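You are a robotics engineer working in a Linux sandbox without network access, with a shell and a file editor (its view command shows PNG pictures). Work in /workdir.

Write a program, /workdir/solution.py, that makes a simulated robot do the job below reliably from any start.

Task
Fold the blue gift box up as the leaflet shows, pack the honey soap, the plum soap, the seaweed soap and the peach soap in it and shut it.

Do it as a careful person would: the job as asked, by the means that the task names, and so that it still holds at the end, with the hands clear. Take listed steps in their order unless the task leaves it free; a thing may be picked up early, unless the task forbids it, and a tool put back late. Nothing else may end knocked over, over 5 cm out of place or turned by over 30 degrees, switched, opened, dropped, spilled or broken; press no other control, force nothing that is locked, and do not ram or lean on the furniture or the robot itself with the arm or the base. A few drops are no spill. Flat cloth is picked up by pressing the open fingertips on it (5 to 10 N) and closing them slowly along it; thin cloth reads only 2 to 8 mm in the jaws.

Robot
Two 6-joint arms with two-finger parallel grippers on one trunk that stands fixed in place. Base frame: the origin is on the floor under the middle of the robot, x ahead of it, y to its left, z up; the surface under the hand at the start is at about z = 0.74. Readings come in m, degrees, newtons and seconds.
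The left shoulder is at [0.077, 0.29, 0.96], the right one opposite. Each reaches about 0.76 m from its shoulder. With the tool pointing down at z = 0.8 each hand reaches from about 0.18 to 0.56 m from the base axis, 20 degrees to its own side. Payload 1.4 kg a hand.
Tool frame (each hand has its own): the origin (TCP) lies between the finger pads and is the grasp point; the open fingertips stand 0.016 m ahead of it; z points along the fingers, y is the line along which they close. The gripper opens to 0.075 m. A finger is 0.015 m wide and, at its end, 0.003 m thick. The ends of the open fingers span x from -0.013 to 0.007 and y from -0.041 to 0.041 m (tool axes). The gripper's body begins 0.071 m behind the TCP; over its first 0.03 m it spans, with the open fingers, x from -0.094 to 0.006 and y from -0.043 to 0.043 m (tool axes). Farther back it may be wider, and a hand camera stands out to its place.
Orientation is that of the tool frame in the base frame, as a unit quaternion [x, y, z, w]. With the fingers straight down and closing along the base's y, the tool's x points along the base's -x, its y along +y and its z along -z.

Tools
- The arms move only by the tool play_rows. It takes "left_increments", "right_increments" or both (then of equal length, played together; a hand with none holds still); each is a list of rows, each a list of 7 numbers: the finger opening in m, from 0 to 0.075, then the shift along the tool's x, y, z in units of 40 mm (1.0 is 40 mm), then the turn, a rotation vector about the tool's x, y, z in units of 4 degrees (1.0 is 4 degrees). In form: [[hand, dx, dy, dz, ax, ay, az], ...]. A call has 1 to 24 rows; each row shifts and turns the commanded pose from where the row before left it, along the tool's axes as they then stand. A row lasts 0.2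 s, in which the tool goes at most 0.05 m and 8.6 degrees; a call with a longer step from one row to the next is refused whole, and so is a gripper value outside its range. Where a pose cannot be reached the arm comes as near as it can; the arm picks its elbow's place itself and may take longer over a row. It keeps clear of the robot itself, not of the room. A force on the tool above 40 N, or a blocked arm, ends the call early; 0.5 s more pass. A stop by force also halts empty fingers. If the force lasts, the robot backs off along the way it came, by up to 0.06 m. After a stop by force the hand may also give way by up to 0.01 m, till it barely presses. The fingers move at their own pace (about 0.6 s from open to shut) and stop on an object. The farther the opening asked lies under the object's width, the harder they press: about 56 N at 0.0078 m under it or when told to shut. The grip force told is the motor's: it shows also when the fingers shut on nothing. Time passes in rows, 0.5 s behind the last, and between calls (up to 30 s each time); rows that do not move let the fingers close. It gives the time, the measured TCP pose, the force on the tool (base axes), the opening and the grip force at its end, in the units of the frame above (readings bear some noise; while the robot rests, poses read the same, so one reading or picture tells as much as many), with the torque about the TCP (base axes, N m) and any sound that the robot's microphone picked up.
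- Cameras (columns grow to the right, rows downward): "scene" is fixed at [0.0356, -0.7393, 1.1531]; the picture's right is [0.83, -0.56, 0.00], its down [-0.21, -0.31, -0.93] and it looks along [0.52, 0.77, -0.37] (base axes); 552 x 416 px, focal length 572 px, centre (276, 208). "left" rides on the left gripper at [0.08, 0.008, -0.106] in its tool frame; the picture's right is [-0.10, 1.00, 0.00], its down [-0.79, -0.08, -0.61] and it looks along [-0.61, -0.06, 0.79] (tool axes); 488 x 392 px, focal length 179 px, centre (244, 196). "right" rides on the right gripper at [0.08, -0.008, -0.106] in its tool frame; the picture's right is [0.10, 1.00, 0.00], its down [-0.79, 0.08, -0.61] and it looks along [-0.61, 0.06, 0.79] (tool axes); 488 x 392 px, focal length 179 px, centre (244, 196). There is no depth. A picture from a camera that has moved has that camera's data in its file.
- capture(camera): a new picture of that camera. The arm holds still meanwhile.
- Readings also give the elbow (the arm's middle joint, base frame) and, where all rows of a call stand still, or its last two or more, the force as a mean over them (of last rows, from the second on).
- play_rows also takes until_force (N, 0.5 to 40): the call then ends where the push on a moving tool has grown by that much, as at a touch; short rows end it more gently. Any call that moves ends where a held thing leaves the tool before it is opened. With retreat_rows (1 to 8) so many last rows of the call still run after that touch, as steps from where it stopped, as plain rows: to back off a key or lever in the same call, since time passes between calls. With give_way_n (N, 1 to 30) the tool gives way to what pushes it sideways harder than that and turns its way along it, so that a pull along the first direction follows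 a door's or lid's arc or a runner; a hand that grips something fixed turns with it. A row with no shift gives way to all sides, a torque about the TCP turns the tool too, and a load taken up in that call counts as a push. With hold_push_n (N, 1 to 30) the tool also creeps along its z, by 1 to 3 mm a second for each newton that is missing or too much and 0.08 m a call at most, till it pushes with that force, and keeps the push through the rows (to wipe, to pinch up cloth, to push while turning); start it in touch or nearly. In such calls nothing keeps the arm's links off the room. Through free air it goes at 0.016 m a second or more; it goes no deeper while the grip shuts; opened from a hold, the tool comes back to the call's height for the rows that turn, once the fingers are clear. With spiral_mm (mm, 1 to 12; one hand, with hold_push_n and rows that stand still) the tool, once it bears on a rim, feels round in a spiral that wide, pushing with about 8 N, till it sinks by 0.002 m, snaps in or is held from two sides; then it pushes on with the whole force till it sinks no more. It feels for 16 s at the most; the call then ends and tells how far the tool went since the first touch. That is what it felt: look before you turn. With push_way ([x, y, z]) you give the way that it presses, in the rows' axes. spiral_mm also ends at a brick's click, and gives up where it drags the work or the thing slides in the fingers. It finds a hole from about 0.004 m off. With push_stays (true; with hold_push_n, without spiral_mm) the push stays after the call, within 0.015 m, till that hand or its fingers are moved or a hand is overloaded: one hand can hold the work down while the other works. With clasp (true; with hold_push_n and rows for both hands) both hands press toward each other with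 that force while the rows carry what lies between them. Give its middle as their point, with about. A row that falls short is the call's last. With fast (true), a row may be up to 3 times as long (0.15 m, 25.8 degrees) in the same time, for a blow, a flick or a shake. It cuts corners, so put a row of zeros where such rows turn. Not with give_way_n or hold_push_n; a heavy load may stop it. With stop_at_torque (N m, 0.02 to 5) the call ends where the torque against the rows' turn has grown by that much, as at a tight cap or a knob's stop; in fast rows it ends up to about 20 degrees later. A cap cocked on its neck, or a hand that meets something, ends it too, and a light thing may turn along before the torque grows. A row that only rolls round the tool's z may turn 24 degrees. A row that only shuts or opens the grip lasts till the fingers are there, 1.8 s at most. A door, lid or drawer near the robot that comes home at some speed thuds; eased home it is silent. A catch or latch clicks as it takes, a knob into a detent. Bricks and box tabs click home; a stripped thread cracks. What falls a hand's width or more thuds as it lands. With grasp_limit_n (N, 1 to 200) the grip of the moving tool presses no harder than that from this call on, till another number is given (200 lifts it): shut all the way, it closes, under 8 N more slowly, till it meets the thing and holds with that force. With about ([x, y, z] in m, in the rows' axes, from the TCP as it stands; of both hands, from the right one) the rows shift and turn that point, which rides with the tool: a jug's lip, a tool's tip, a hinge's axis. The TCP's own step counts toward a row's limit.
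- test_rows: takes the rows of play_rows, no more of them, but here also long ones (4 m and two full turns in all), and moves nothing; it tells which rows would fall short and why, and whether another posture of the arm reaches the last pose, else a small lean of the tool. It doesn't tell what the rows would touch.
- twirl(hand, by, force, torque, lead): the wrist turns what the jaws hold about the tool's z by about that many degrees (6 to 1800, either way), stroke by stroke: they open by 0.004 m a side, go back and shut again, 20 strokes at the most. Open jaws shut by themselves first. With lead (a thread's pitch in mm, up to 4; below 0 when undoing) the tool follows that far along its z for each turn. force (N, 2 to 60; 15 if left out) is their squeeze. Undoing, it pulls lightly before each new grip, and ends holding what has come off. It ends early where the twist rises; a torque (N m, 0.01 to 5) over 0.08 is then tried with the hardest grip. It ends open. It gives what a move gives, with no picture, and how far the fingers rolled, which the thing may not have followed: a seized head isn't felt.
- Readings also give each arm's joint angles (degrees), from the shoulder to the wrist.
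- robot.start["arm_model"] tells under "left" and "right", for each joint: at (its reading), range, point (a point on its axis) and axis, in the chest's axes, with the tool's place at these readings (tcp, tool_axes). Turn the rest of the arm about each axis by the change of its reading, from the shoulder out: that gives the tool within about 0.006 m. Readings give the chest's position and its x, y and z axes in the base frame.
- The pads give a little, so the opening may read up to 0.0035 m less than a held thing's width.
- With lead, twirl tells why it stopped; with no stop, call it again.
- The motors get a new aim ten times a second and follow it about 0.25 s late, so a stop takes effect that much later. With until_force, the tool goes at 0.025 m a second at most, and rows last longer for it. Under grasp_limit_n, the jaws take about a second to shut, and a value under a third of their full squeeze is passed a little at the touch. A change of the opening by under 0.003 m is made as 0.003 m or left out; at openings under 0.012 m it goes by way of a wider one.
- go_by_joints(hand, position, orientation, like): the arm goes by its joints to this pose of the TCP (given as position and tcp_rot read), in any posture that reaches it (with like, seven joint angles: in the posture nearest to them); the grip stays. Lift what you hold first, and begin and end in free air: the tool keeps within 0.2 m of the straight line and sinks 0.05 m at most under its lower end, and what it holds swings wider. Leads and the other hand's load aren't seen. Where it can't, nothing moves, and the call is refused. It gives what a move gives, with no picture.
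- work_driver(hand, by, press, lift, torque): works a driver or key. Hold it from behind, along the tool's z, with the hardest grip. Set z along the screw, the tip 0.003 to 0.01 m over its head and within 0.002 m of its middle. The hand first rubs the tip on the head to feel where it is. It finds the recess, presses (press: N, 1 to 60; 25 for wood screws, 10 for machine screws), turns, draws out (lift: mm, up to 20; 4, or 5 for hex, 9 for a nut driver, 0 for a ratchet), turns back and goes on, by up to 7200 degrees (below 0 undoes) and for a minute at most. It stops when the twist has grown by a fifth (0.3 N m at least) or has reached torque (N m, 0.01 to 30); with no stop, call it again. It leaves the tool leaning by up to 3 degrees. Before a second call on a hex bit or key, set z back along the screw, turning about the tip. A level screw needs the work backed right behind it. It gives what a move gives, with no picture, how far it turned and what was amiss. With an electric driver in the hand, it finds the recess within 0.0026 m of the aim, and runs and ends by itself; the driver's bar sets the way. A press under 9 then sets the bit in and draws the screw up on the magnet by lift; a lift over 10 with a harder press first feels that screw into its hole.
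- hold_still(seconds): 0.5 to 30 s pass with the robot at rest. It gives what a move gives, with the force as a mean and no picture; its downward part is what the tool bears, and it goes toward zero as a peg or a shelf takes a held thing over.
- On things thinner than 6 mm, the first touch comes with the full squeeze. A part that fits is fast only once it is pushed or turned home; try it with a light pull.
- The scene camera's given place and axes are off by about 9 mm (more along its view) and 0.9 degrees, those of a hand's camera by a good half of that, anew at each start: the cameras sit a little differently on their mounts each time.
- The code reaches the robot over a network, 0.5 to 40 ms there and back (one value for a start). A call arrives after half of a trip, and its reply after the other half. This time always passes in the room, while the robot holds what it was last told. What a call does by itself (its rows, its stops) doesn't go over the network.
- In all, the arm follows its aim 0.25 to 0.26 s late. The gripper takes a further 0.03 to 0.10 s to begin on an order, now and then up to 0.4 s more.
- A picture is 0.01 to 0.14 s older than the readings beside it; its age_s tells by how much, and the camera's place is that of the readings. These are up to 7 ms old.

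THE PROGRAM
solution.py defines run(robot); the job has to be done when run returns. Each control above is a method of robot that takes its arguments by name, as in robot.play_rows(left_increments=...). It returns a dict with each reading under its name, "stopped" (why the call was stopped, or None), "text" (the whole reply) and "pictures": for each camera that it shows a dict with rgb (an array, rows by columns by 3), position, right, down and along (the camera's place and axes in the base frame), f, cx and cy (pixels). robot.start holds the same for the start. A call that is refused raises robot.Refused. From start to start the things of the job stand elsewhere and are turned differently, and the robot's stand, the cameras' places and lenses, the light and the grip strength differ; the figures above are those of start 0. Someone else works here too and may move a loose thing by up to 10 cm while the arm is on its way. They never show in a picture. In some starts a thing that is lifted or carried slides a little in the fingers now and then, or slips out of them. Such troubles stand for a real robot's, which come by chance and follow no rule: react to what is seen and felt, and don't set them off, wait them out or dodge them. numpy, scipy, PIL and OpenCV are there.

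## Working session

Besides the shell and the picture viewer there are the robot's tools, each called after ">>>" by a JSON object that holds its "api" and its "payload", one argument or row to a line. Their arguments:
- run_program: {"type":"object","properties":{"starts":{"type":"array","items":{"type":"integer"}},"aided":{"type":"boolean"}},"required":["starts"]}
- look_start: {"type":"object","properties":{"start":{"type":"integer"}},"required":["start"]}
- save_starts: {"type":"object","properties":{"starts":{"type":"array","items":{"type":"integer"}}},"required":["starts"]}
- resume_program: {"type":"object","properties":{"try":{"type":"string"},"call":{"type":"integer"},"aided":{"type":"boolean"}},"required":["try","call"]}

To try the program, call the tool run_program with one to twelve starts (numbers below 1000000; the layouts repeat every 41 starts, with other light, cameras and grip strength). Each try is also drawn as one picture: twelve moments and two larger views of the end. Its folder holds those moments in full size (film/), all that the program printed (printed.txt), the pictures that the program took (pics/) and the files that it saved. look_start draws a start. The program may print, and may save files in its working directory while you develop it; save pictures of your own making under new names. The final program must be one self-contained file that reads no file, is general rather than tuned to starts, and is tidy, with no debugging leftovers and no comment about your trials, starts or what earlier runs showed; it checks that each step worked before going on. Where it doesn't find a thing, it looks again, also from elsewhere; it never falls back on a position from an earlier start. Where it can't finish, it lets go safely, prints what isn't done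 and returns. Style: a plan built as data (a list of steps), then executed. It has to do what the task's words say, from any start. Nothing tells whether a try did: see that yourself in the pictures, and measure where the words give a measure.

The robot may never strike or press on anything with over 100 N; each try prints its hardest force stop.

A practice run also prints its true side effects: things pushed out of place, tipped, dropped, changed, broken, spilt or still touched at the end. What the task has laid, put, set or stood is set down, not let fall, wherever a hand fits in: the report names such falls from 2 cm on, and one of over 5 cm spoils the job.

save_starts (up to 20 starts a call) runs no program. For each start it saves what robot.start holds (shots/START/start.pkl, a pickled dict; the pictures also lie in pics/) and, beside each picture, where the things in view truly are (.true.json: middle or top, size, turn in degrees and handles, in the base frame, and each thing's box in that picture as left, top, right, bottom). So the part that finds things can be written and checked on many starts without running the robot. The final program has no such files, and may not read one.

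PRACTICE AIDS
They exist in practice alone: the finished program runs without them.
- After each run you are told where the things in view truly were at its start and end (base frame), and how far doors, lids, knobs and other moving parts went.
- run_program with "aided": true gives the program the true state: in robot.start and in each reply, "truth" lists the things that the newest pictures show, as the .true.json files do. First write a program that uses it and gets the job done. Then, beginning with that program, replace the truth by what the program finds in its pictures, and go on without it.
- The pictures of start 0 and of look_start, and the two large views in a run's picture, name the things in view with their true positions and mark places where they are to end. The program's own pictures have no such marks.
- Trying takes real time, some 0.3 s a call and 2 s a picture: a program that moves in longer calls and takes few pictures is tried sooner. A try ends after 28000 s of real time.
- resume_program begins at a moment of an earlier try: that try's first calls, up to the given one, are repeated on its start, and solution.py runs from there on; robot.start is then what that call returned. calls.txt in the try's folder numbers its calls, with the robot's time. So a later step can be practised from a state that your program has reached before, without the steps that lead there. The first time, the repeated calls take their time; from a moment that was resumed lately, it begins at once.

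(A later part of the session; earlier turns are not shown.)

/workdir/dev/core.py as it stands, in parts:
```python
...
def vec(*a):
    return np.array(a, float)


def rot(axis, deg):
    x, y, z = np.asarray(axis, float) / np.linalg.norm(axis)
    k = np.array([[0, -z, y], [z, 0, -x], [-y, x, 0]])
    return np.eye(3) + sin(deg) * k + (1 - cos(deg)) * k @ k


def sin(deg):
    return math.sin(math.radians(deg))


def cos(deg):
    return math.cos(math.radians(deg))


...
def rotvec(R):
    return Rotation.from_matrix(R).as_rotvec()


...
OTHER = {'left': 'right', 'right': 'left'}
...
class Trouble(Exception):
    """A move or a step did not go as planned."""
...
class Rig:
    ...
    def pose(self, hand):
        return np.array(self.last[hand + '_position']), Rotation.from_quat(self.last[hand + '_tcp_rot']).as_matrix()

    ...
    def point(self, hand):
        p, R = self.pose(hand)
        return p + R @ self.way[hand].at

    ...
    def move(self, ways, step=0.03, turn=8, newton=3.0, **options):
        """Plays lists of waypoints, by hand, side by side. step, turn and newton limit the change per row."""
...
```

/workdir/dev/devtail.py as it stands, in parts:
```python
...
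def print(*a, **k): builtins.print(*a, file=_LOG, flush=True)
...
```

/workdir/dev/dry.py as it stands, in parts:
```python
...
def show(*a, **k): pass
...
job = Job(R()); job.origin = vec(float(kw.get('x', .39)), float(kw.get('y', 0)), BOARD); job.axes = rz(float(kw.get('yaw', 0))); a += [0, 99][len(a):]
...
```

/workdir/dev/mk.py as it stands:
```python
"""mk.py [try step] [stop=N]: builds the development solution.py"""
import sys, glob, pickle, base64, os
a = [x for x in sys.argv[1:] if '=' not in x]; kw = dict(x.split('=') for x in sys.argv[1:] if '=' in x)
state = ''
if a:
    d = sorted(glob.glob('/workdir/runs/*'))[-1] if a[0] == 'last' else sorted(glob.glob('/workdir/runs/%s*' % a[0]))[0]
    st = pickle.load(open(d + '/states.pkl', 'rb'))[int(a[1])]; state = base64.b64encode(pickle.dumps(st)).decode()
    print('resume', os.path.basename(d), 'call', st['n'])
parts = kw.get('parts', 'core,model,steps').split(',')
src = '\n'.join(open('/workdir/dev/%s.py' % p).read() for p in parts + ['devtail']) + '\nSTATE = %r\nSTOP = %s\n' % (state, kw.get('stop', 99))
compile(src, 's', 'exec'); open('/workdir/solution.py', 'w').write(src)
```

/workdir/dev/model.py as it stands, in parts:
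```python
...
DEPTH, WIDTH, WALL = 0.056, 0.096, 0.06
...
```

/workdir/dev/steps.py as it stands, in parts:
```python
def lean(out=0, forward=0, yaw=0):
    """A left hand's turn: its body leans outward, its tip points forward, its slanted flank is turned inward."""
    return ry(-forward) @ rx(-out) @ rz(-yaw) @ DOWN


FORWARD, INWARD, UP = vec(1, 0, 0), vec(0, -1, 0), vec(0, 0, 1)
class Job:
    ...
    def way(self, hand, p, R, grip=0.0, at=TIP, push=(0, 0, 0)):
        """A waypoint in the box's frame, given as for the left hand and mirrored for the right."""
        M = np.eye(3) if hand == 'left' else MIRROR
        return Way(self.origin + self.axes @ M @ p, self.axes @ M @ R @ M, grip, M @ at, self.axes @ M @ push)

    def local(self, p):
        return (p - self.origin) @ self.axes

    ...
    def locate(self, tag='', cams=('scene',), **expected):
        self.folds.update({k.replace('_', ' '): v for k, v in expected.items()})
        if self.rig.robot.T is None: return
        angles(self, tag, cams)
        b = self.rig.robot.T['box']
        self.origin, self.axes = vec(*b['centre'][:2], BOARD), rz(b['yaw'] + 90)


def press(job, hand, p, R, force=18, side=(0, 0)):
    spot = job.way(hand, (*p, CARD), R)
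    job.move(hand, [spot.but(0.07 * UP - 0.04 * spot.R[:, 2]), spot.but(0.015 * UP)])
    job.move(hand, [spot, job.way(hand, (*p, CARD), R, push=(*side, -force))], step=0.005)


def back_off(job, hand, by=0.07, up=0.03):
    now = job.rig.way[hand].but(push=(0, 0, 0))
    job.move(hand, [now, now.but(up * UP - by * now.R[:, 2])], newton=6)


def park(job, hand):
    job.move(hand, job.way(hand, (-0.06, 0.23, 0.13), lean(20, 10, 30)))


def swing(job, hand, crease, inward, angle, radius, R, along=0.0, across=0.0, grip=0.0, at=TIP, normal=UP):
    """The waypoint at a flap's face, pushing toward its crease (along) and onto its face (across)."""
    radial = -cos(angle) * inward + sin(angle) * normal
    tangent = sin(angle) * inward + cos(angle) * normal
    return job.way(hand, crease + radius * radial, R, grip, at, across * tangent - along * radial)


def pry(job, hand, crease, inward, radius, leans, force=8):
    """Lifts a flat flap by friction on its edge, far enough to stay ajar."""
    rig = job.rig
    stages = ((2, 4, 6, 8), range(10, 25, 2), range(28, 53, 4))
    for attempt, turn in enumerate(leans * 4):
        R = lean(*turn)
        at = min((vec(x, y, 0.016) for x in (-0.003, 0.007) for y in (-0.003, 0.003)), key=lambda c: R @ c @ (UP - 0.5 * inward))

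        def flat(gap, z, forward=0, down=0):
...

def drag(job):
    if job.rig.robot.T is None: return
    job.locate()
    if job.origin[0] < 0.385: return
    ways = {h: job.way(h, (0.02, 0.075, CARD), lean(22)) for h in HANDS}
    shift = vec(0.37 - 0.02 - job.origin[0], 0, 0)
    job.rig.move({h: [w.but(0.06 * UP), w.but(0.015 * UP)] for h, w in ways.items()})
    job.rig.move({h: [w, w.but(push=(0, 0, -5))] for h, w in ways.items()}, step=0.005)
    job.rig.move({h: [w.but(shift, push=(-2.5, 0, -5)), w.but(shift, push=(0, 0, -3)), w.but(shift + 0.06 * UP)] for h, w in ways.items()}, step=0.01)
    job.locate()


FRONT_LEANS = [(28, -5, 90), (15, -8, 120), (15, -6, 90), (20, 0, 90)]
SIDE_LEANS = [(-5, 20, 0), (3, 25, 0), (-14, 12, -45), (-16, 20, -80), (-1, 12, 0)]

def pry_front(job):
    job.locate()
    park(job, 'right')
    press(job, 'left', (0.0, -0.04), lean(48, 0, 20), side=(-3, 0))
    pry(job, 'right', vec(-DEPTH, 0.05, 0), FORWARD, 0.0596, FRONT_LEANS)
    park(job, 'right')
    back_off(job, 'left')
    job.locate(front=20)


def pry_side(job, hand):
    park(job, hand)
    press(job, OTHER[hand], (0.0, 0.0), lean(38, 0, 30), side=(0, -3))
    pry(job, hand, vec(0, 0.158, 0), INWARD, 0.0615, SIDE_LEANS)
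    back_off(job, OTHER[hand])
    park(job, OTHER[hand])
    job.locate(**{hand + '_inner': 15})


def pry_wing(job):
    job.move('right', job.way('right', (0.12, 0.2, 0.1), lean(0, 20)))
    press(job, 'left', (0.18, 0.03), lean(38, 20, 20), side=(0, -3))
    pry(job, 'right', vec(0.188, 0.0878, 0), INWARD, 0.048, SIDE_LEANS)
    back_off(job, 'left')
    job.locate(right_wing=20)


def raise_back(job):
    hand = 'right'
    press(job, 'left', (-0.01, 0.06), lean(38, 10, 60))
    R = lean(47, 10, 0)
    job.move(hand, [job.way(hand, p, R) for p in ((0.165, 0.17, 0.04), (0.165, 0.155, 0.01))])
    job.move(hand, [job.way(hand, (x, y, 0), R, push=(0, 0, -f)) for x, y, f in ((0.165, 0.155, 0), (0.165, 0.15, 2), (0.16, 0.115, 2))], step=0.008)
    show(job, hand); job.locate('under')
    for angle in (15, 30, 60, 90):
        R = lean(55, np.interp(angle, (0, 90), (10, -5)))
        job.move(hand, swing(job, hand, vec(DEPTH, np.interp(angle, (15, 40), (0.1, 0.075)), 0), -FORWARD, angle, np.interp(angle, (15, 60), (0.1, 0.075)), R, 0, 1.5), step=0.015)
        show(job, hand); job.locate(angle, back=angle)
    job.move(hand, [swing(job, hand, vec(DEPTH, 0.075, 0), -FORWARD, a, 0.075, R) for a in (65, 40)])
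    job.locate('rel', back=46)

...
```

```bash
cd /workdir; dev/log 3 | cut -c1-200
```

```text
== runs/028_start1
STEP 0 pry front #0
  #1   [0.444, 0.04, 0.75] -90.0 
   pry (28, -5, 90) [-3, -3, -25] False
   pry (15, -8, 120) [-3, -3, -27] False
   pry (15, -6, 90) [-3, -3, -3, -18] False
   pry (20, 0, 90) [-3, -4, -4, -4] True
  #29  fw=16 [0.445, 0.039, 0.75] -90.0 
STEP 1 drag #29
  #30  fw=16 [0.445, 0.039, 0.75] -90.0 
  #34  fw=16 [0.378, 0.041, 0.75] -89.0 
STEP 2 pry right #34
   pry (-5, 20, 0) [-4, -5, -5, -5] True
  #46  fw=16 riw=14 [0.378, 0.041, 0.75] -89.0 
STEP 3 pry left #46
   pry (-5, 20, 0) [-10, -10, -9, -6] True
  #58  fw=16 liw=9 riw=14 [0.378, 0.041, 0.75] -89.0 
STEP 4 pry wing #58
   pry (-5, 20, 0) [2, 1, 1, 1] True
  #69  fw=16 liw=9 riw=14 rlw=13 [0.379, 0.04, 0.75] -89.0 
STEP 5 raise back #69
 t140  r [ 160. -115.    0.] err [ 13. -17.   6.] F [-0.1  4.8 -4.8] g0.0
  #74 under fw=16 liw=9 riw=14 rlw=14 [0.38, 0.041, 0.75] -89.0 
 t141  r [ 153. -100.   26.] err [ 8. -4.  6.] F [-0.4  2.1  0.2] g0.0
  #76 15 fw=16 liw=9 riw=14 rlw=58 [0.38, 0.041, 0.75] -88.0 
 t142  r [135. -85.  46.] err [ 2. -4. -5.] F [-0.7  0.7  1.7] g0.0
  #78 30 fw=16 liw=9 riw=14 rlw=95 [0.38, 0.041, 0.75] -88.0 
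 t144  r [ 94. -75.  65.] err [-5.  4. -1.] F [-0.7 -1.4  1.1] g0.0
  #80 60 fw=16 liw=9 riw=14 rlw=46 [0.38, 0.041, 0.75] -88.0 
 t145  r [ 56. -75.  75.] err [-5.  1. -3.] F [-0.3 -0.2  0.5] g0.0
  #82 90 fw=16 liw=9 riw=14 rlw=46 [0.38, 0.041, 0.75] -88.0 
  #84 rel fw=16 liw=9 riw=14 rlw=46 [0.38, 0.041, 0.75] -88.0 
STEP 6 flatten back #84
 t156  r [ 19. -72.  37.] err [ -8.  -5. -10.] F [0.  0.5 0. ] g0.0
  #89 135 fw=16 liw=9 riw=14 rlw=46 [0.38, 0.041, 0.75] -88.0 
 t158  r [ 11. -72.  26.] err [-10.  -6. -11.] F [ 0.4  1.2 -0.6] g0.0
  #91 150 fw=16 liw=9 riw=14 rlw=46 [0.38, 0.041, 0.75] -88.0 
 t160  r [ 93. -72.  65.] err [2. 0. 0.] F [-0.2  0.1  0.1] g0.0
  #93 rel fw=16 liw=9 riw=14 rlw=46 [0.38, 0.041, 0.75] -88.0 
 t162  r [  7. -72.  18.] err [-4. -4. -9.] F [-0.1  0.5 -0.6] g0.0
  #95 160 fw=16 liw=9 riw=14 rlw=46 [0.38, 0.041, 0.75] -88.0 
 t164  r [ 80. -72.  65.] err [ 1. -1.  1.] F [-0.1  0.5 -0.3] g0.0
  #97 rel fw=16 liw=9 riw=14 rlw=46 [0.38, 0.041, 0.75] -88.0 
== runs/028_start18
STEP 0 pry front #0
  #1   [0.394, 0.04, 0.75] -90.0 
   pry (28, -5, 90) [-1, -35] False
   pry (15, -8, 120) [0, 0, -30] False
   pry (15, -6, 90) [-1, -1, -31] False
   pry (20, 0, 90) [-1, -1, -1, -15] False
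   pry (28, -5, 90) [-1, -2, -27] False
   pry (15, -8, 120) [-1, -1, 0, -16] False
   pry (15, -6, 90) [-1, -1, -31] False
   pry (20, 0, 90) [-1, -1, -1, -14] False
   pry (28, -5, 90) [-2, -35] False
   pry (15, -8, 120) [-1, -1, -1, -14] False
   pry (15, -6, 90) [-1, -1, -31] False
   pry (20, 0, 90) [-1, -2, -1, -14] False
   pry (28, -5, 90) [-2, -2, -28] False
   pry (15, -8, 120) [-1, -1, -27] False
   pry (15, -6, 90) [-2, -36] False
   pry (20, 0, 90) [-2, -2, -1, -15] False
FAILED Trouble('a flap would not lift')
[('pry_front', "pry(job, 'right', vec(-DEPTH, 0.05, 0), FORWARD, 0.0596, FRONT_LEANS)")]
  #90 end  [0.395, 0.04, 0.75] -90.0 
== runs/028_start23
STEP 0 pry front #0
  #1   [0.444, -0.01, 0.75] -90.0 
   pry (28, -5, 90) [-2, -2, -27] False
   pry (15, -8, 120) [-1, -1, -27] False
   pry (15, -6, 90) [-1, -35] False
   pry (20, 0, 90) [-2, -2, -23] False
   pry (28, -5, 90) [-3, -2, -25] False
   pry (15, -8, 120) [-2, -1, -25] False
   pry (15, -6, 90) [-1, -35] False
   pry (20, 0, 90) [-2, -2, -23] False
   pry (28, -5, 90) [-2, -3, -26] False
   pry (15, -8, 120) [-2, -2, -25] False
   pry (15, -6, 90) [-2, -37] False
   pry (20, 0, 90) [-2, -3, -22] False
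   pry (28, -5, 90) [-3, -3, -26] False
   pry (15, -8, 120) [-2, -2, -23] False
   pry (15, -6, 90) [-2, -35] False
   pry (20, 0, 90) [-3, -35] False
FAILED Trouble('a flap would not lift')
[('pry_front', "pry(job, 'right', vec(-DEPTH, 0.05, 0), FORWARD, 0.0596, FRONT_LEANS)")]
  #82 end  [0.446, -0.011, 0.75] -90.0 
```

```bash
cd /workdir; cat > dev/x_pry.py <<'E'
def trial(job, hand, crease, inward, radius, turn, force, back, rows):
    rig = job.rig; R = lean(*turn)
    at = min((vec(x, y, 0.016) for x in (-0.003, 0.007) for y in (-0.003, 0.003)), key=lambda c: R @ c @ (UP - 0.5 * inward))
    def flat(gap, z, forward, down): return job.way(hand, crease - (radius + gap) * inward + z * UP, R, 0, at, forward * inward - down * UP)
    def reach(): return np.linalg.norm(rig.point(hand) - job.way(hand, crease, R).p)
    job.move(hand, [flat(0.015, 0.012, 0, 0)])
    job.move(hand, [flat(0.015, 0, 0, 5), flat(-0.01, -0.003, 1, 5), flat(0, 0, force, 5)], step=0.006)
    start = reach(); p0 = job.local(rig.point(hand)); R0 = rig.pose(hand)[1]
    ax = np.cross(inward, UP)
    job.move(hand, [swing(job, hand, crease, inward, 14 * k / rows, radius, rot(ax, back * max(0, k - 1) / (rows - 1)) @ R, force, 1.0, at=at) for k in range(1, rows + 1)], newton=6)
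    p1 = job.local(rig.point(hand)); t0 = rig.last['t']; n = 0
    while reach() > start - 0.009 and n < 4:
        n += 1; rig.last = rig.robot.hold_still(seconds=0.5 * n)
    ok = reach() > start - 0.009
    print('  ', turn, force, back, rows, 'HELD' if ok else 'slip', n, (p0 * 1000).round(), ((p1 - p0) * 1000).round(), np.degrees(rotvec(R0 @ job.way(hand, crease, R).R.T)).round())
    job.move(hand, [swing(job, hand, crease, inward, 14, radius + 0.018, R, at=at)], newton=5)
def t_front(job):
    job.locate(); park(job, 'right')
    press(job, 'left', (0.0, -0.04), lean(48, 0, 20), side=(-2, 0))
    job.move('right', job.way('right', (-0.135, 0.05, 0.04), lean(20, 0, 90)))
    for v in [((20, 0, 90), 8, 0, 4), ((20, 0, 90), 4, 0, 4), ((20, 0, 90), 8, 18, 4), ((20, 0, 90), 4, 18, 4), ((20, 5, 90), 8, 0, 4), ((20, 5, 90), 4, 12, 4), ((20, 10, 90), 6, 0, 4),
              ((20, 0, 90), 12, 18, 4), ((20, -6, 90), 6, 20, 4), ((15, -8, 135), 6, 0, 4), ((15, -8, 135), 6, 18, 4), ((15, -2, 135), 6, 0, 4), ((8, -8, 150), 6, 0, 4), ((8, -3, 150), 6, 0, 4)]:
        trial(job, 'right', vec(-0.056, 0.05, 0), FORWARD, 0.0596, *v)
    job.locate()
PLAN = [('front', t_front)]
E
python3 - <<'E'
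import numpy as np
exec(open('/workdir/dev/core.py').read())
ax=np.cross([1,0,0],[0,0,1]); print(rot(ax,20)@np.array([0,0,-1.]))
E
python3 dev/mk.py parts=core,model,steps,x_pry
```

```text
[ 0.34202014  0.         -0.93969262]
```

>>> {"api": "run_program", "payload": {
  "starts": [18,23],
  "aided": true
}}

```text
start 18: the program ran to its end; ended at 118 s after 78 calls; force stops 0; side effects: gb board is still touched; gift box is still touched; picture: runs/029_start18/film.png
truly, at the start (base frame, m): blue gift box middle [0.394, 0.04, 0.75], turned -90.0 degrees; honey soap middle [0.407, 0.422, 0.758], turned -142.0 degrees; blue gift box inside top [0.398, 0.04, 0.751], turned -90.0 degrees; plum soap middle [0.303, -0.264, 0.758], turned 176.0 degrees; seaweed soap middle [0.523, 0.336, 0.758], turned 36.0 degrees; peach soap middle [0.548, -0.184, 0.758], turned 7.0 degrees; blue gift box left front ear middle [0.31, 0.158, 0.75], turned to -0.0 degrees (shut 90.0, open 0.0); blue gift box left outer wall middle [0.394, 0.166, 0.75], turned to 0.0 degrees (shut 90.0, open 0.0); blue gift box left wall top middle [0.394, 0.198, 0.75], turned to -0.0 degrees (shut 90.0, open 0.0); blue gift box left inner wall middle [0.394, 0.23, 0.75], turned to -0.0 degrees (shut 90.0, open 0.0); blue gift box front wall middle [0.308, 0.04, 0.75], turned to 0.0 degrees (shut 90.0, open 0.0); blue gift box right front ear middle [0.31, -0.078, 0.75], turned to -0.0 degrees (shut 90.0, open 0.0); blue gift box right outer wall middle [0.394, -0.086, 0.75], turned to 0.0 degrees (shut 90.0, open 0.0); blue gift box right wall top middle [0.394, -0.118, 0.75], turned to -0.0 degrees (shut 90.0, open 0.0); blue gift box left back ear middle [0.478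, 0.158, 0.75], turned to 0.0 degrees (shut 90.0, open 0.0); blue gift box right inner wall middle [0.394, -0.15, 0.75], turned to -0.0 degrees (shut 90.0, open 0.0)
truly, at the end (base frame, m): blue gift box middle [0.401, 0.041, 0.75], turned -89.0 degrees; honey soap middle [0.407, 0.422, 0.758], turned -142.0 degrees; blue gift box inside top [0.405, 0.041, 0.751], turned -89.0 degrees; plum soap middle [0.303, -0.264, 0.758], turned 176.0 degrees; seaweed soap middle [0.523, 0.336, 0.758], turned 36.0 degrees; peach soap middle [0.548, -0.184, 0.758], turned 7.0 degrees; blue gift box right front ear middle [0.319, -0.079, 0.75], turned to 0.0 degrees (shut 90.0, open 0.0); gift box work board middle [0.478, 0.04, 0.744], turned -90.0 degrees; blue gift box front wall middle [0.315, 0.039, 0.75], turned to 0.7 degrees (shut 90.0, open 0.0); blue gift box back wall middle [0.487, 0.042, 0.75], turned to 0.0 degrees (shut 90.0, open 0.0); blue gift box right outer wall middle [0.403, -0.085, 0.75], turned to 0.0 degrees (shut 90.0, open 0.0); blue gift box right back ear middle [0.487, -0.076, 0.75], turned to 0.1 degrees (shut 90.0, open 0.0); blue gift box right wall top middle [0.404, -0.118, 0.75], turned to 0.0 degrees (shut 90.0, open 0.0); blue gift box left outer wall middle [0.398, 0.167, 0.75], turned to 0.1 degrees (shut 90.0, open 0.0); blue gift box left back ear middle [0.483, 0.16, 0.75], turned to 0.0 degrees (shut 90.0, open 0.0); blue gift box right inner wall middle [0.404, -0.149, 0.75], turned to -0.0 degrees (shut 90.0, open 0.0)
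truly, parts that move: blue gift box left front ear turns from 90 (shut) to 0 (open) degrees: -0 at the start, -0 to -0 on the way, -0 at the end; blue gift box left outer wall turns from 90 (shut) to 0 (open) degrees: 0 at the start, 0 to 0.1 on the way, 0.1 at the end; blue gift box left wall top turns from 90 (shut) to 0 (open) degrees: -0 at the start, -0 to -0 on the way, -0 at the end; blue gift box left inner wall turns from 90 (shut) to 0 (open) degrees: -0 at the start, -0 to -0 on the way, -0 at the end; blue gift box front wall turns from 90 (shut) to 0 (open) degrees: 0 at the start, 0 to 6.8 on the way, 0.7 at the end; blue gift box right front ear turns from 90 (shut) to 0 (open) degrees: -0 at the start, -0 to -0 on the way, 0 at the end; blue gift box right outer wall turns from 90 (shut) to 0 (open) degrees: 0 at the start, 0 to 0 on the way, 0 at the end; blue gift box right wall top turns from 90 (shut) to 0 (open) degrees: -0 at the start, -0 to -0 on the way, 0 at the end

start 23: the program ran to its end; ended at 128 s after 82 calls; force stops 0; side effects: gift box is still touched; picture: runs/029_start23/film.png
truly, at the start (base frame, m): blue gift box middle [0.444, -0.01, 0.75], turned -90.0 degrees; honey soap middle [0.576, 0.369, 0.758], turned -109.0 degrees; blue gift box inside top [0.448, -0.01, 0.751], turned -90.0 degrees; plum soap middle [0.37, -0.324, 0.758], turned -51.0 degrees; seaweed soap middle [0.493, 0.327, 0.758], turned 129.0 degrees; peach soap middle [0.5, -0.272, 0.758], turned 41.0 degrees; blue gift box right front ear middle [0.36, -0.128, 0.75], turned to -0.0 degrees (shut 90.0, open 0.0); blue gift box front wall middle [0.358, -0.01, 0.75], turned to 0.0 degrees (shut 90.0, open 0.0); blue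 gift box right outer wall middle [0.444, -0.136, 0.75], turned to 0.0 degrees (shut 90.0, open 0.0); blue gift box right wall top middle [0.444, -0.168, 0.75], turned to -0.0 degrees (shut 90.0, open 0.0); blue gift box left front ear middle [0.36, 0.108, 0.75], turned to -0.0 degrees (shut 90.0, open 0.0); blue gift box right inner wall middle [0.444, -0.2, 0.75], turned to -0.0 degrees (shut 90.0, open 0.0); blue gift box left outer wall middle [0.444, 0.116, 0.75], turned to 0.0 degrees (shut 90.0, open 0.0); blue gift box right back ear middle [0.528, -0.128, 0.75], turned to 0.0 degrees (shut 90.0, open 0.0); blue gift box back wall middle [0.53, -0.01, 0.75], turned to -0.0 degrees (shut 90.0, open 0.0); gift box work board middle [0.528, -0.01, 0.744], turned -90.0 degrees
truly, at the end (base frame, m): blue gift box middle [0.448, -0.01, 0.75], turned -90.0 degrees; honey soap middle [0.576, 0.369, 0.758], turned -109.0 degrees; blue gift box inside top [0.452, -0.01, 0.751], turned -90.0 degrees; plum soap middle [0.37, -0.324, 0.758], turned -51.0 degrees; seaweed soap middle [0.493, 0.327, 0.758], turned 129.0 degrees; peach soap middle [0.5, -0.272, 0.758], turned 41.0 degrees; blue gift box front wall middle [0.362, -0.01, 0.75], turned to 0.3 degrees (shut 90.0, open 0.0); blue gift box right front ear middle [0.364, -0.128, 0.75], turned to 0.0 degrees (shut 90.0, open 0.0); gift box work board middle [0.528, -0.01, 0.744], turned -90.0 degrees; blue gift box back wall middle [0.534, -0.01, 0.75], turned to 0.0 degrees (shut 90.0, open 0.0); blue gift box right outer wall middle [0.448, -0.136, 0.75], turned to 0.0 degrees (shut 90.0, open 0.0); blue gift box right back ear middle [0.533, -0.128, 0.75], turned to 0.0 degrees (shut 90.0, open 0.0); blue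 gift box right wall top middle [0.448, -0.168, 0.75], turned to 0.0 degrees (shut 90.0, open 0.0); blue gift box left outer wall middle [0.448, 0.116, 0.75], turned to 0.1 degrees (shut 90.0, open 0.0); blue gift box right inner wall middle [0.449, -0.2, 0.75], turned to -0.0 degrees (shut 90.0, open 0.0); blue gift box left front ear middle [0.363, 0.108, 0.75], turned to 0.0 degrees (shut 90.0, open 0.0)
truly, parts that move: blue gift box right front ear turns from 90 (shut) to 0 (open) degrees: -0 at the start, -0 to -0 on the way, 0 at the end; blue gift box front wall turns from 90 (shut) to 0 (open) degrees: 0 at the start, 0 to 9.2 on the way, 0.3 at the end; blue gift box right outer wall turns from 90 (shut) to 0 (open) degrees: 0 at the start, 0 to 0 on the way, 0 at the end; blue gift box right wall top turns from 90 (shut) to 0 (open) degrees: -0 at the start, -0 to -0 on the way, 0 at the end; blue gift box left front ear turns from 90 (shut) to 0 (open) degrees: -0 at the start, -0 to -0 on the way, 0 at the end; blue gift box right inner wall turns from 90 (shut) to 0 (open) degrees: -0 at the start, -0 to -0 on the way, -0 at the end; blue gift box left outer wall turns from 90 (shut) to 0 (open) degrees: 0 at the start, 0 to 0.1 on the way, 0.1 at the end; blue gift box right back ear turns from 90 (shut) to 0 (open) degrees: 0 at the start, 0 to 0 on the way, 0 at the end
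```

```bash
cd /workdir; dev/log 2 | cut -c1-200
```

```text
== runs/029_start18
STEP 0 front #0
  #1   [0.394, 0.04, 0.75] -90.0 
   (20, 0, 90) 8 0 4 HELD 4 [-115.  -55.    3.] [ 1. -0.  6.] [-1. -0. -0.]
   (20, 0, 90) 4 0 4 slip 0 [-122.  -56.    2.] [23.  9. 14.] [-1.  2. -0.]
   (20, 0, 90) 8 18 4 HELD 4 [-114.  -57.    3.] [-0.  0.  8.] [-1. -0. -0.]
   (20, 0, 90) 4 18 4 slip 0 [-121.  -56.    2.] [26. 10. 20.] [-1.  1. -0.]
   (20, 5, 90) 8 0 4 HELD 4 [-113.  -56.    3.] [1. 0. 6.] [-1. -0. -0.]
   (20, 5, 90) 4 12 4 slip 0 [-115.  -54.    3.] [19.  7. 16.] [-1.  0. -1.]
   (20, 10, 90) 6 0 4 HELD 4 [-114.  -54.    4.] [1. 0. 6.] [-0. -0. -1.]
   (20, 0, 90) 12 18 4 HELD 4 [-110.  -55.    3.] [55. 10. 43.] [-1. -0. -0.]
   (20, -6, 90) 6 20 4 slip 0 [-116.  -56.    2.] [36. 11. 27.] [-1.  0. -0.]
   (15, -8, 135) 6 0 4 HELD 4 [-109.  -53.    3.] [ 1. -0.  8.] [-1. -1. -1.]
   (15, -8, 135) 6 18 4 slip 0 [-108.  -54.    3.] [22.  9. 24.] [-1. -1. -1.]
   NOTE 75 right hand out of reach, approached as far as the arm can: row 2 (row 2: the arm would meet the robot's body; short by 0.008 m and 1.0 degrees)
FAILED Trouble('a move ended early: out of reach')
[('t_front', "trial(job, 'right', vec(-0.056, 0.05, 0), FORWARD, 0.0596, *v)"), ('trial', 'job.move(hand, [flat(0.015, 0, 0, 5), flat(-0.01, -0.003, 1, 5), flat(')]
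  #78 end  [0.401, 0.041, 0.75] -89.0 
== runs/029_start23
STEP 0 front #0
  #1   [0.444, -0.01, 0.75] -90.0 
   (20, 0, 90) 8 0 4 slip 0 [-114.  -54.    2.] [43. 12. 21.] [-1. -0. -0.]
   (20, 0, 90) 4 0 4 slip 0 [-115.  -54.    2.] [27. 10. 20.] [-1.  0. -1.]
   (20, 0, 90) 8 18 4 slip 0 [-113.  -54.    2.] [37. 10. 32.] [-1. -1. -1.]
   (20, 0, 90) 4 18 4 slip 0 [-114.  -53.    2.] [26. 10. 26.] [-1.  0. -1.]
   (20, 5, 90) 8 0 4 HELD 4 [-113.  -53.    2.] [ 1. -0.  8.] [-1. -0. -0.]
   (20, 5, 90) 4 12 4 slip 0 [-114.  -51.    2.] [26.  8. 26.] [-1. -0. -0.]
   (20, 10, 90) 6 0 4 HELD 4 [-113.  -54.    3.] [ 1. -0.  9.] [-1. -0. -1.]
   (20, 0, 90) 12 18 4 HELD 4 [-110.  -54.    2.] [62. 15. 53.] [-1. -1. -0.]
   (20, -6, 90) 6 20 4 slip 0 [-112.  -54.    1.] [36. 12. 32.] [-1. -1. -0.]
   (15, -8, 135) 6 0 4 HELD 4 [-112.  -53.    1.] [ 1. -0.  9.] [-1. -0. -0.]
   (15, -8, 135) 6 18 4 slip 0 [-112.  -53.    2.] [34. 12. 33.] [-1. -0. -1.]
   (15, -2, 135) 6 0 4 slip 0 [-113.  -52.    2.] [33.  9. 25.] [-1. -0. -0.]
   (8, -8, 150) 6 0 4 HELD 4 [-113.  -51.    1.] [ 1.  0. 10.] [-0. -0. -0.]
   (8, -3, 150) 6 0 4 slip 0 [-113.  -50.    1.] [33.  7. 26.] [-0. -0. -0.]
  #82   [0.448, -0.01, 0.75] -90.0 
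```

```bash
cd /workdir
python3 - <<'E'
s=open('dev/steps.py').read()
a=s.index('def pry('); b=s.index('def drag(')
s=s[:a]+'''def pry(job, hand, crease, inward, radius, top, force=9):
    """Lifts a flat flap by friction on its edge, far enough to stay ajar."""
    rig = job.rig
    for back in (6, 2, 9, -2, 12, 4, 7, -5) * 2:
        R = lean(20, back, 90) if inward @ FORWARD else lean(back, 20, 0)
        at = min((vec(x, y, 0.016) for x in (-0.003, 0.007) for y in (-0.003, 0.003)), key=lambda c: R @ c @ (UP - 0.5 * inward))

        def flat(gap, z, forward=0, down=0):
            return job.way(hand, crease - (radius + gap) * inward + z * UP, R, 0, at, forward * inward - down * UP)

        def overshoot():
            way = rig.way[hand]
            return (rig.point(hand) - way.p) @ (job.way(hand, crease, R).p - way.p) / radius

        job.move(hand, [flat(0.02, 0.035), flat(0.015, 0.012)])
        job.move(hand, [flat(0.015, 0, 0, 5), flat(-0.01, -0.003, 1, 5), flat(0, 0, force, 5)], step=0.006, newton=2)
        most, angle = min(overshoot(), 0.005) + 0.012, 0
        out = [round(overshoot() * 1000)]
        for stage in (range(2, 21, 2), range(24, top + 1, 4)):
            if overshoot() < most:
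                job.move(hand, [swing(job, hand, crease, inward, a, radius, R, force * min(1, 1.4 - a / 80), 1, at=at) for a in stage], newton=2)
                angle = stage[-1]
                out.append(round(overshoot() * 1000))
        held = overshoot() < most
        print('   pry', back, out, held)
        job.move(hand, [swing(job, hand, crease, inward, a, radius + d, R, at=at) for a, d in ((max(angle, 12), 0.008), (max(angle - 15, 15), 0.03))], newton=4)
        if held:
            return
    raise Trouble('a flap would not lift')


'''+s[b:s.index('FRONT_LEANS =')]+'''def pry_front(job):
    job.locate()
    park(job, 'right')
    press(job, 'left', (0.0, -0.04), lean(48, 0, 20), 20, side=(-4, 0))
    pry(job, 'right', vec(-DEPTH, 0.05, 0), FORWARD, 0.0596, 64)
    park(job, 'right')
    back_off(job, 'left')
    job.locate(front=25)


def pry_side(job, hand):
    park(job, hand)
    press(job, OTHER[hand], (0.0, 0.0), lean(38, 0, 30), 20, side=(0, -4))
    pry(job, hand, vec(0, 0.158, 0), INWARD, 0.0615, 76)
    back_off(job, OTHER[hand])
    park(job, OTHER[hand])
    job.locate(**{hand + '_inner': 22})


def pry_wing(job):
    job.move('right', job.way('right', (0.12, 0.2, 0.1), lean(0, 20)))
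    press(job, 'left', (0.18, 0.03), lean(38, 20, 20), 20, side=(0, -4))
    pry(job, 'right', vec(0.188, 0.0878, 0), INWARD, 0.048, 68)
    back_off(job, 'left')
    job.locate(right_wing=25)


def raise_back(job):
    hand = 'right'
    press(job, 'left', (-0.01, 0.06), lean(38, 10, 60))
    R = lean(50, 10, 0)
    job.move(hand, [job.way(hand, p, R) for p in ((0.155, 0.175, 0.05), (0.155, 0.16, 0.015))])
    job.move(hand, [job.way(hand, (0.155, y, z), R, push=(0, -f, 0)) for y, z, f in ((0.145, 0.008, 0), (0.1, 0.008, 2))], step=0.008)
    show(job, hand); job.locate('under')
    for angle in (15, 30, 60, 90):
        R = lean(52, np.interp(angle, (0, 90), (10, -5)))
        job.move(hand, swing(job, hand, vec(DEPTH, np.interp(angle, (15, 30), (0.09, 0.073)), 0), -FORWARD, angle, np.interp(angle, (15, 60), (0.098, 0.075)), R, 0, 1.5), step=0.01)
        show(job, hand); job.locate(angle, back=angle)
    job.move(hand, [swing(job, hand, vec(DEPTH, 0.075, 0), -FORWARD, a, 0.075, R) for a in (65, 40)])
    job.locate('rel', back=46)


def flatten_back(job):
    hand = 'right'
    back_off(job, 'left')
    press(job, 'left', (0.0, 0.147), lean(32, 0, 20), 25); job.folds['back'] = 0
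    R = lean(50, -5)
    def arc(angles_, f):
        job.move(hand, [swing(job, hand, vec(DEPTH, 0.072, 0), -FORWARD, a, np.interp(a, (60, 100), (0.075, 0.052)), R, 0, f) for a in angles_], step=0.015)
        show(job, hand)
    arc((60, 80, 100, 120, 135), 2); job.locate(135)
    for top in (150, 160):
        arc(range(top - 45, top + 1, 15), 2.5); job.locate(top)
        arc(range(top - 15, 59, -15), 0); job.locate('rel')
    job.folds['back'] = 85
    back_off(job, hand)
    back_off(job, 'left')


def fold_front(job):
    hand = 'right'
    park(job, 'right')
    press(job, 'left', (0.026, 0.072), lean(33, 15, 85))
    crease = vec(-DEPTH, 0.04, 0)
    def edge(a):
        return job.way(hand, crease + 0.06 * vec(-cos(a), 0, sin(a)) + vec(-0.003, 0, -0.014), lean(22, 18, 90), push=(1.5, 0, 0))
    def face(a, f):
        return swing(job, hand, crease, FORWARD, a, 0.046, lean(22, np.interp(a, (90, 130), (18, 8)), 90), 0, f)
    job.move(hand, [job.way(hand, p, lean(22, 18, 90)) for p in ((-0.12, 0.1, 0.1), (-0.135, 0.04, 0.05), (-0.128, 0.04, 0.012))])
    job.folds['front'] = 0
    job.move(hand, [edge(a) for a in (25, 40, 55, 70)] + [face(a, 2) for a in (85, 100)], step=0.012); show(job, hand); job.locate(100)
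    for top in (150, 165, 180):
        job.move(hand, [face(a, 2.5) for a in range(105, top + 1, 15)], step=0.012); show(job, hand); job.locate(top)
        job.move(hand, [face(a, 0) for a in range(top - 15, 59, -15)], step=0.02); job.locate('rel')
    job.folds['front'] = 90
    back_off(job, hand)
    back_off(job, 'left')


PLAN = [('pry front', pry_front), ('drag', drag), ('pry right', pry_side, 'right'), ('pry left', pry_side, 'left'), ('pry wing', pry_wing),
        ('raise back', raise_back), ('flatten back', flatten_back), ('fold front', fold_front)]
'''
open('dev/steps.py','w').write(s)
E
python3 dev/dry.py x=.38 y=.04 2>&1 | grep -v 'pry [0-9]* \[' | cut -c1-250; python3 dev/mk.py
```

```text
0 pry front
1 drag
2 pry right
3 pry left
4 pry wing
5 raise back
    press 36 {'l cam/left inner': 7}
    raise_back 130 {'r finger/right wing': 0}
    raise_back 134 {'r finger/right wing': 2}
    raise_back 134 {'r finger/right wing': 0}
    raise_back 134 {'r finger/lid': 8, 'r finger/right wing': 0}
    raise_back 134 {'r finger/lid': 0, 'r finger/right wing': 0}
    raise_back 136 {'r finger/lid': 5, 'r finger/right wing': 5}
6 flatten back
    back_off 41 {'l cam/left inner': 7}
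    back_off 41 {'l palm/left wing': 6}
7 fold front
    press 35 {'l wrist/tuck': 7}
    press 36 {'l wrist/tuck': 5}
    fold_front 166 {'r near': 165}
    fold_front 168 {'r near': 169}
    fold_front 170 {'GAP': 22}
    fold_front 171 {'GAP': 23}
    fold_front 170 {'GAP': 21}
    fold_front 171 {'GAP': 21}
    back_off 41 {'l wrist/tuck': 5}
```

```bash
cd /workdir; python3 - <<'E'
s=open('dev/steps.py').read()
s=s.replace("(-0.01, 0.06), lean(38, 10, 60)","(-0.01, 0.06), lean(38, 5, 30)").replace("lean(33, 15, 85)","lean(33, 20, 80)")
s=s.replace("lean(22, 18, 90)","lean(27, 13, 90)").replace("lean(22, np.interp(a, (90, 130), (18, 8)), 90)","lean(27, np.interp(a, (90, 130), (13, 8)), 90)")
open('dev/steps.py','w').write(s)
E
python3 dev/dry.py 5 9 x=.38 y=.04 2>&1 | grep -v 'pry [0-9]* \[' | grep -v "finger/right wing" | cut -c1-250; python3 dev/mk.py
```

```text
5 raise back
6 flatten back
    back_off 41 {'l palm/left wing': 6}
7 fold front
```

>>> {"api": "run_program", "payload": {
  "starts": [18,23],
  "aided": true
}}

```text
start 18: the program ran to its end; ended at 258 s after 140 calls; force stops 0; side effects: gift box is still touched; picture: runs/030_start18/film.png
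truly, at the start (base frame, m): blue gift box middle [0.394, 0.04, 0.75], turned -90.0 degrees; honey soap middle [0.407, 0.422, 0.758], turned -142.0 degrees; blue gift box inside top [0.398, 0.04, 0.751], turned -90.0 degrees; plum soap middle [0.303, -0.264, 0.758], turned 176.0 degrees; seaweed soap middle [0.523, 0.336, 0.758], turned 36.0 degrees; peach soap middle [0.548, -0.184, 0.758], turned 7.0 degrees; blue gift box left front ear middle [0.31, 0.158, 0.75], turned to -0.0 degrees (shut 90.0, open 0.0); blue gift box left outer wall middle [0.394, 0.166, 0.75], turned to 0.0 degrees (shut 90.0, open 0.0); blue gift box left wall top middle [0.394, 0.198, 0.75], turned to -0.0 degrees (shut 90.0, open 0.0); blue gift box left inner wall middle [0.394, 0.23, 0.75], turned to -0.0 degrees (shut 90.0, open 0.0); blue gift box front wall middle [0.308, 0.04, 0.75], turned to 0.0 degrees (shut 90.0, open 0.0); blue gift box right front ear middle [0.31, -0.078, 0.75], turned to -0.0 degrees (shut 90.0, open 0.0); blue gift box right outer wall middle [0.394, -0.086, 0.75], turned to 0.0 degrees (shut 90.0, open 0.0); blue gift box right wall top middle [0.394, -0.118, 0.75], turned to -0.0 degrees (shut 90.0, open 0.0); blue gift box left back ear middle [0.478, 0.158, 0.75], turned to 0.0 degrees (shut 90.0, open 0.0); blue gift box right inner wall middle [0.394, -0.15, 0.75], turned to -0.0 degrees (shut 90.0, open 0.0)
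truly, at the end (base frame, m): blue gift box middle [0.342, 0.064, 0.75], turned -94.0 degrees; honey soap middle [0.407, 0.422, 0.758], turned -142.0 degrees; blue gift box inside top [0.346, 0.063, 0.751], turned -94.0 degrees; plum soap middle [0.303, -0.264, 0.758], turned 176.0 degrees; seaweed soap middle [0.523, 0.336, 0.758], turned 36.0 degrees; blue gift box left outer wall middle [0.351, 0.189, 0.75], turned to 0.0 degrees (shut 90.0, open 0.0); blue gift box left back ear middle [0.432, 0.176, 0.762], turned to 0.5 degrees (shut 90.0, open 0.0); blue gift box left wall top middle [0.353, 0.222, 0.75], turned to 0.4 degrees (shut 90.0, open 0.0); blue gift box right front ear middle [0.25, -0.048, 0.75], turned to 0.1 degrees (shut 90.0, open 0.0); blue gift box front wall middle [0.257, 0.07, 0.75], turned to 0.1 degrees (shut 90.0, open 0.0); blue gift box back wall middle [0.426, 0.058, 0.762], turned to 23.6 degrees (shut 90.0, open 0.0); blue gift box left inner wall middle [0.355, 0.25, 0.764], turned to 26.8 degrees (shut 90.0, open 0.0); blue gift box left front ear middle [0.266, 0.187, 0.751], turned to 1.3 degrees (shut 90.0, open 0.0); blue gift box left lid wing middle [0.512, 0.162, 0.796], turned to -1.3 degrees (shut 90.0, open 0.0); gift box work board middle [0.478, 0.04, 0.744], turned -90.0 degrees; blue gift box right outer wall middle [0.334, -0.062, 0.75], turned to -0.0 degrees (shut 90.0, open 0.0)
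truly, parts that move: blue gift box left front ear turns from 90 (shut) to 0 (open) degrees: -0 at the start, -0 to 1.3 on the way, 1.3 at the end; blue gift box left outer wall turns from 90 (shut) to 0 (open) degrees: 0 at the start, 0 to 0.7 on the way, 0 at the end; blue gift box left wall top turns from 90 (shut) to 0 (open) degrees: -0 at the start, -0.4 to 11 on the way, 0.4 at the end; blue gift box left inner wall turns from 90 (shut) to 0 (open) degrees: -0 at the start, -0 to 60 on the way, 26.8 at the end; blue gift box front wall turns from 90 (shut) to 0 (open) degrees: 0 at the start, 0 to 9.6 on the way, 0.1 at the end; blue gift box right front ear turns from 90 (shut) to 0 (open) degrees: -0 at the start, -0 to 0.1 on the way, 0.1 at the end; blue gift box right outer wall turns from 90 (shut) to 0 (open) degrees: 0 at the start, -0.1 to 0 on the way, -0 at the end; blue gift box right wall top turns from 90 (shut) to 0 (open) degrees: -0 at the start, -0 to 17.1 on the way, 3.3 at the end

start 23: the program ran to its end; ended at 278 s after 152 calls; force stops 0; side effects: none; picture: runs/030_start23/film.png
truly, at the start (base frame, m): blue gift box middle [0.444, -0.01, 0.75], turned -90.0 degrees; honey soap middle [0.576, 0.369, 0.758], turned -109.0 degrees; blue gift box inside top [0.448, -0.01, 0.751], turned -90.0 degrees; plum soap middle [0.37, -0.324, 0.758], turned -51.0 degrees; seaweed soap middle [0.493, 0.327, 0.758], turned 129.0 degrees; peach soap middle [0.5, -0.272, 0.758], turned 41.0 degrees; blue gift box right front ear middle [0.36, -0.128, 0.75], turned to -0.0 degrees (shut 90.0, open 0.0); blue gift box front wall middle [0.358, -0.01, 0.75], turned to 0.0 degrees (shut 90.0, open 0.0); blue gift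 box right outer wall middle [0.444, -0.136, 0.75], turned to 0.0 degrees (shut 90.0, open 0.0); blue gift box right wall top middle [0.444, -0.168, 0.75], turned to -0.0 degrees (shut 90.0, open 0.0); blue gift box left front ear middle [0.36, 0.108, 0.75], turned to -0.0 degrees (shut 90.0, open 0.0); blue gift box right inner wall middle [0.444, -0.2, 0.75], turned to -0.0 degrees (shut 90.0, open 0.0); blue gift box left outer wall middle [0.444, 0.116, 0.75], turned to 0.0 degrees (shut 90.0, open 0.0); blue gift box right back ear middle [0.528, -0.128, 0.75], turned to 0.0 degrees (shut 90.0, open 0.0); blue gift box back wall middle [0.53, -0.01, 0.75], turned to -0.0 degrees (shut 90.0, open 0.0); gift box work board middle [0.528, -0.01, 0.744], turned -90.0 degrees
truly, at the end (base frame, m): blue gift box middle [0.387, 0.013, 0.773], turned -89.0 degrees; honey soap middle [0.576, 0.369, 0.758], turned -109.0 degrees; blue gift box inside top [0.391, 0.013, 0.772], turned -89.0 degrees; plum soap middle [0.37, -0.324, 0.758], turned -51.0 degrees; seaweed soap middle [0.493, 0.327, 0.758], turned 129.0 degrees; peach soap middle [0.5, -0.272, 0.758], turned 41.0 degrees; blue gift box left outer wall middle [0.385, 0.139, 0.773], turned to 0.3 degrees (shut 90.0, open 0.0); blue gift box left front ear middle [0.308, 0.129, 0.807], turned to 1.2 degrees (shut 90.0, open 0.0); blue gift box right front ear middle [0.312, -0.107, 0.807], turned to 0.0 degrees (shut 90.0, open 0.0); blue gift box left wall top middle [0.384, 0.171, 0.773], turned to 0.4 degrees (shut 90.0, open 0.0); blue gift box left inner wall middle [0.39, 0.198, 0.787], turned to 31.1 degrees (shut 90.0, open 0.0); blue gift box front wall middle [0.309, 0.011, 0.807], turned to 0.0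 degrees (shut 90.0, open 0.0); blue gift box left back ear middle [0.465, 0.132, 0.751], turned to 1.3 degrees (shut 90.0, open 0.0); blue gift box right outer wall middle [0.39, -0.113, 0.773], turned to 0.3 degrees (shut 90.0, open 0.0); blue gift box right wall top middle [0.39, -0.146, 0.773], turned to -0.5 degrees (shut 90.0, open 0.0); blue gift box back wall middle [0.468, 0.014, 0.75], turned to 24.1 degrees (shut 90.0, open 0.0)
truly, parts that move: blue gift box right front ear turns from 90 (shut) to 0 (open) degrees: -0 at the start, -0 to 0.1 on the way, 0 at the end; blue gift box front wall turns from 90 (shut) to 0 (open) degrees: 0 at the start, 0 to 10.4 on the way, 0 at the end; blue gift box right outer wall turns from 90 (shut) to 0 (open) degrees: 0 at the start, -0.2 to 0.3 on the way, 0.3 at the end; blue gift box right wall top turns from 90 (shut) to 0 (open) degrees: -0 at the start, -0.5 to 11.9 on the way, -0.5 at the end; blue gift box left front ear turns from 90 (shut) to 0 (open) degrees: -0 at the start, -0 to 1.3 on the way, 1.2 at the end; blue gift box right inner wall turns from 90 (shut) to 0 (open) degrees: -0 at the start, -0 to 55.2 on the way, 24 at the end; blue gift box left outer wall turns from 90 (shut) to 0 (open) degrees: 0 at the start, 0 to 1.1 on the way, 0.3 at the end; blue gift box right back ear turns from 90 (shut) to 0 (open) degrees: 0 at the start, 0 to 0.1 on the way, 0 at the end
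```

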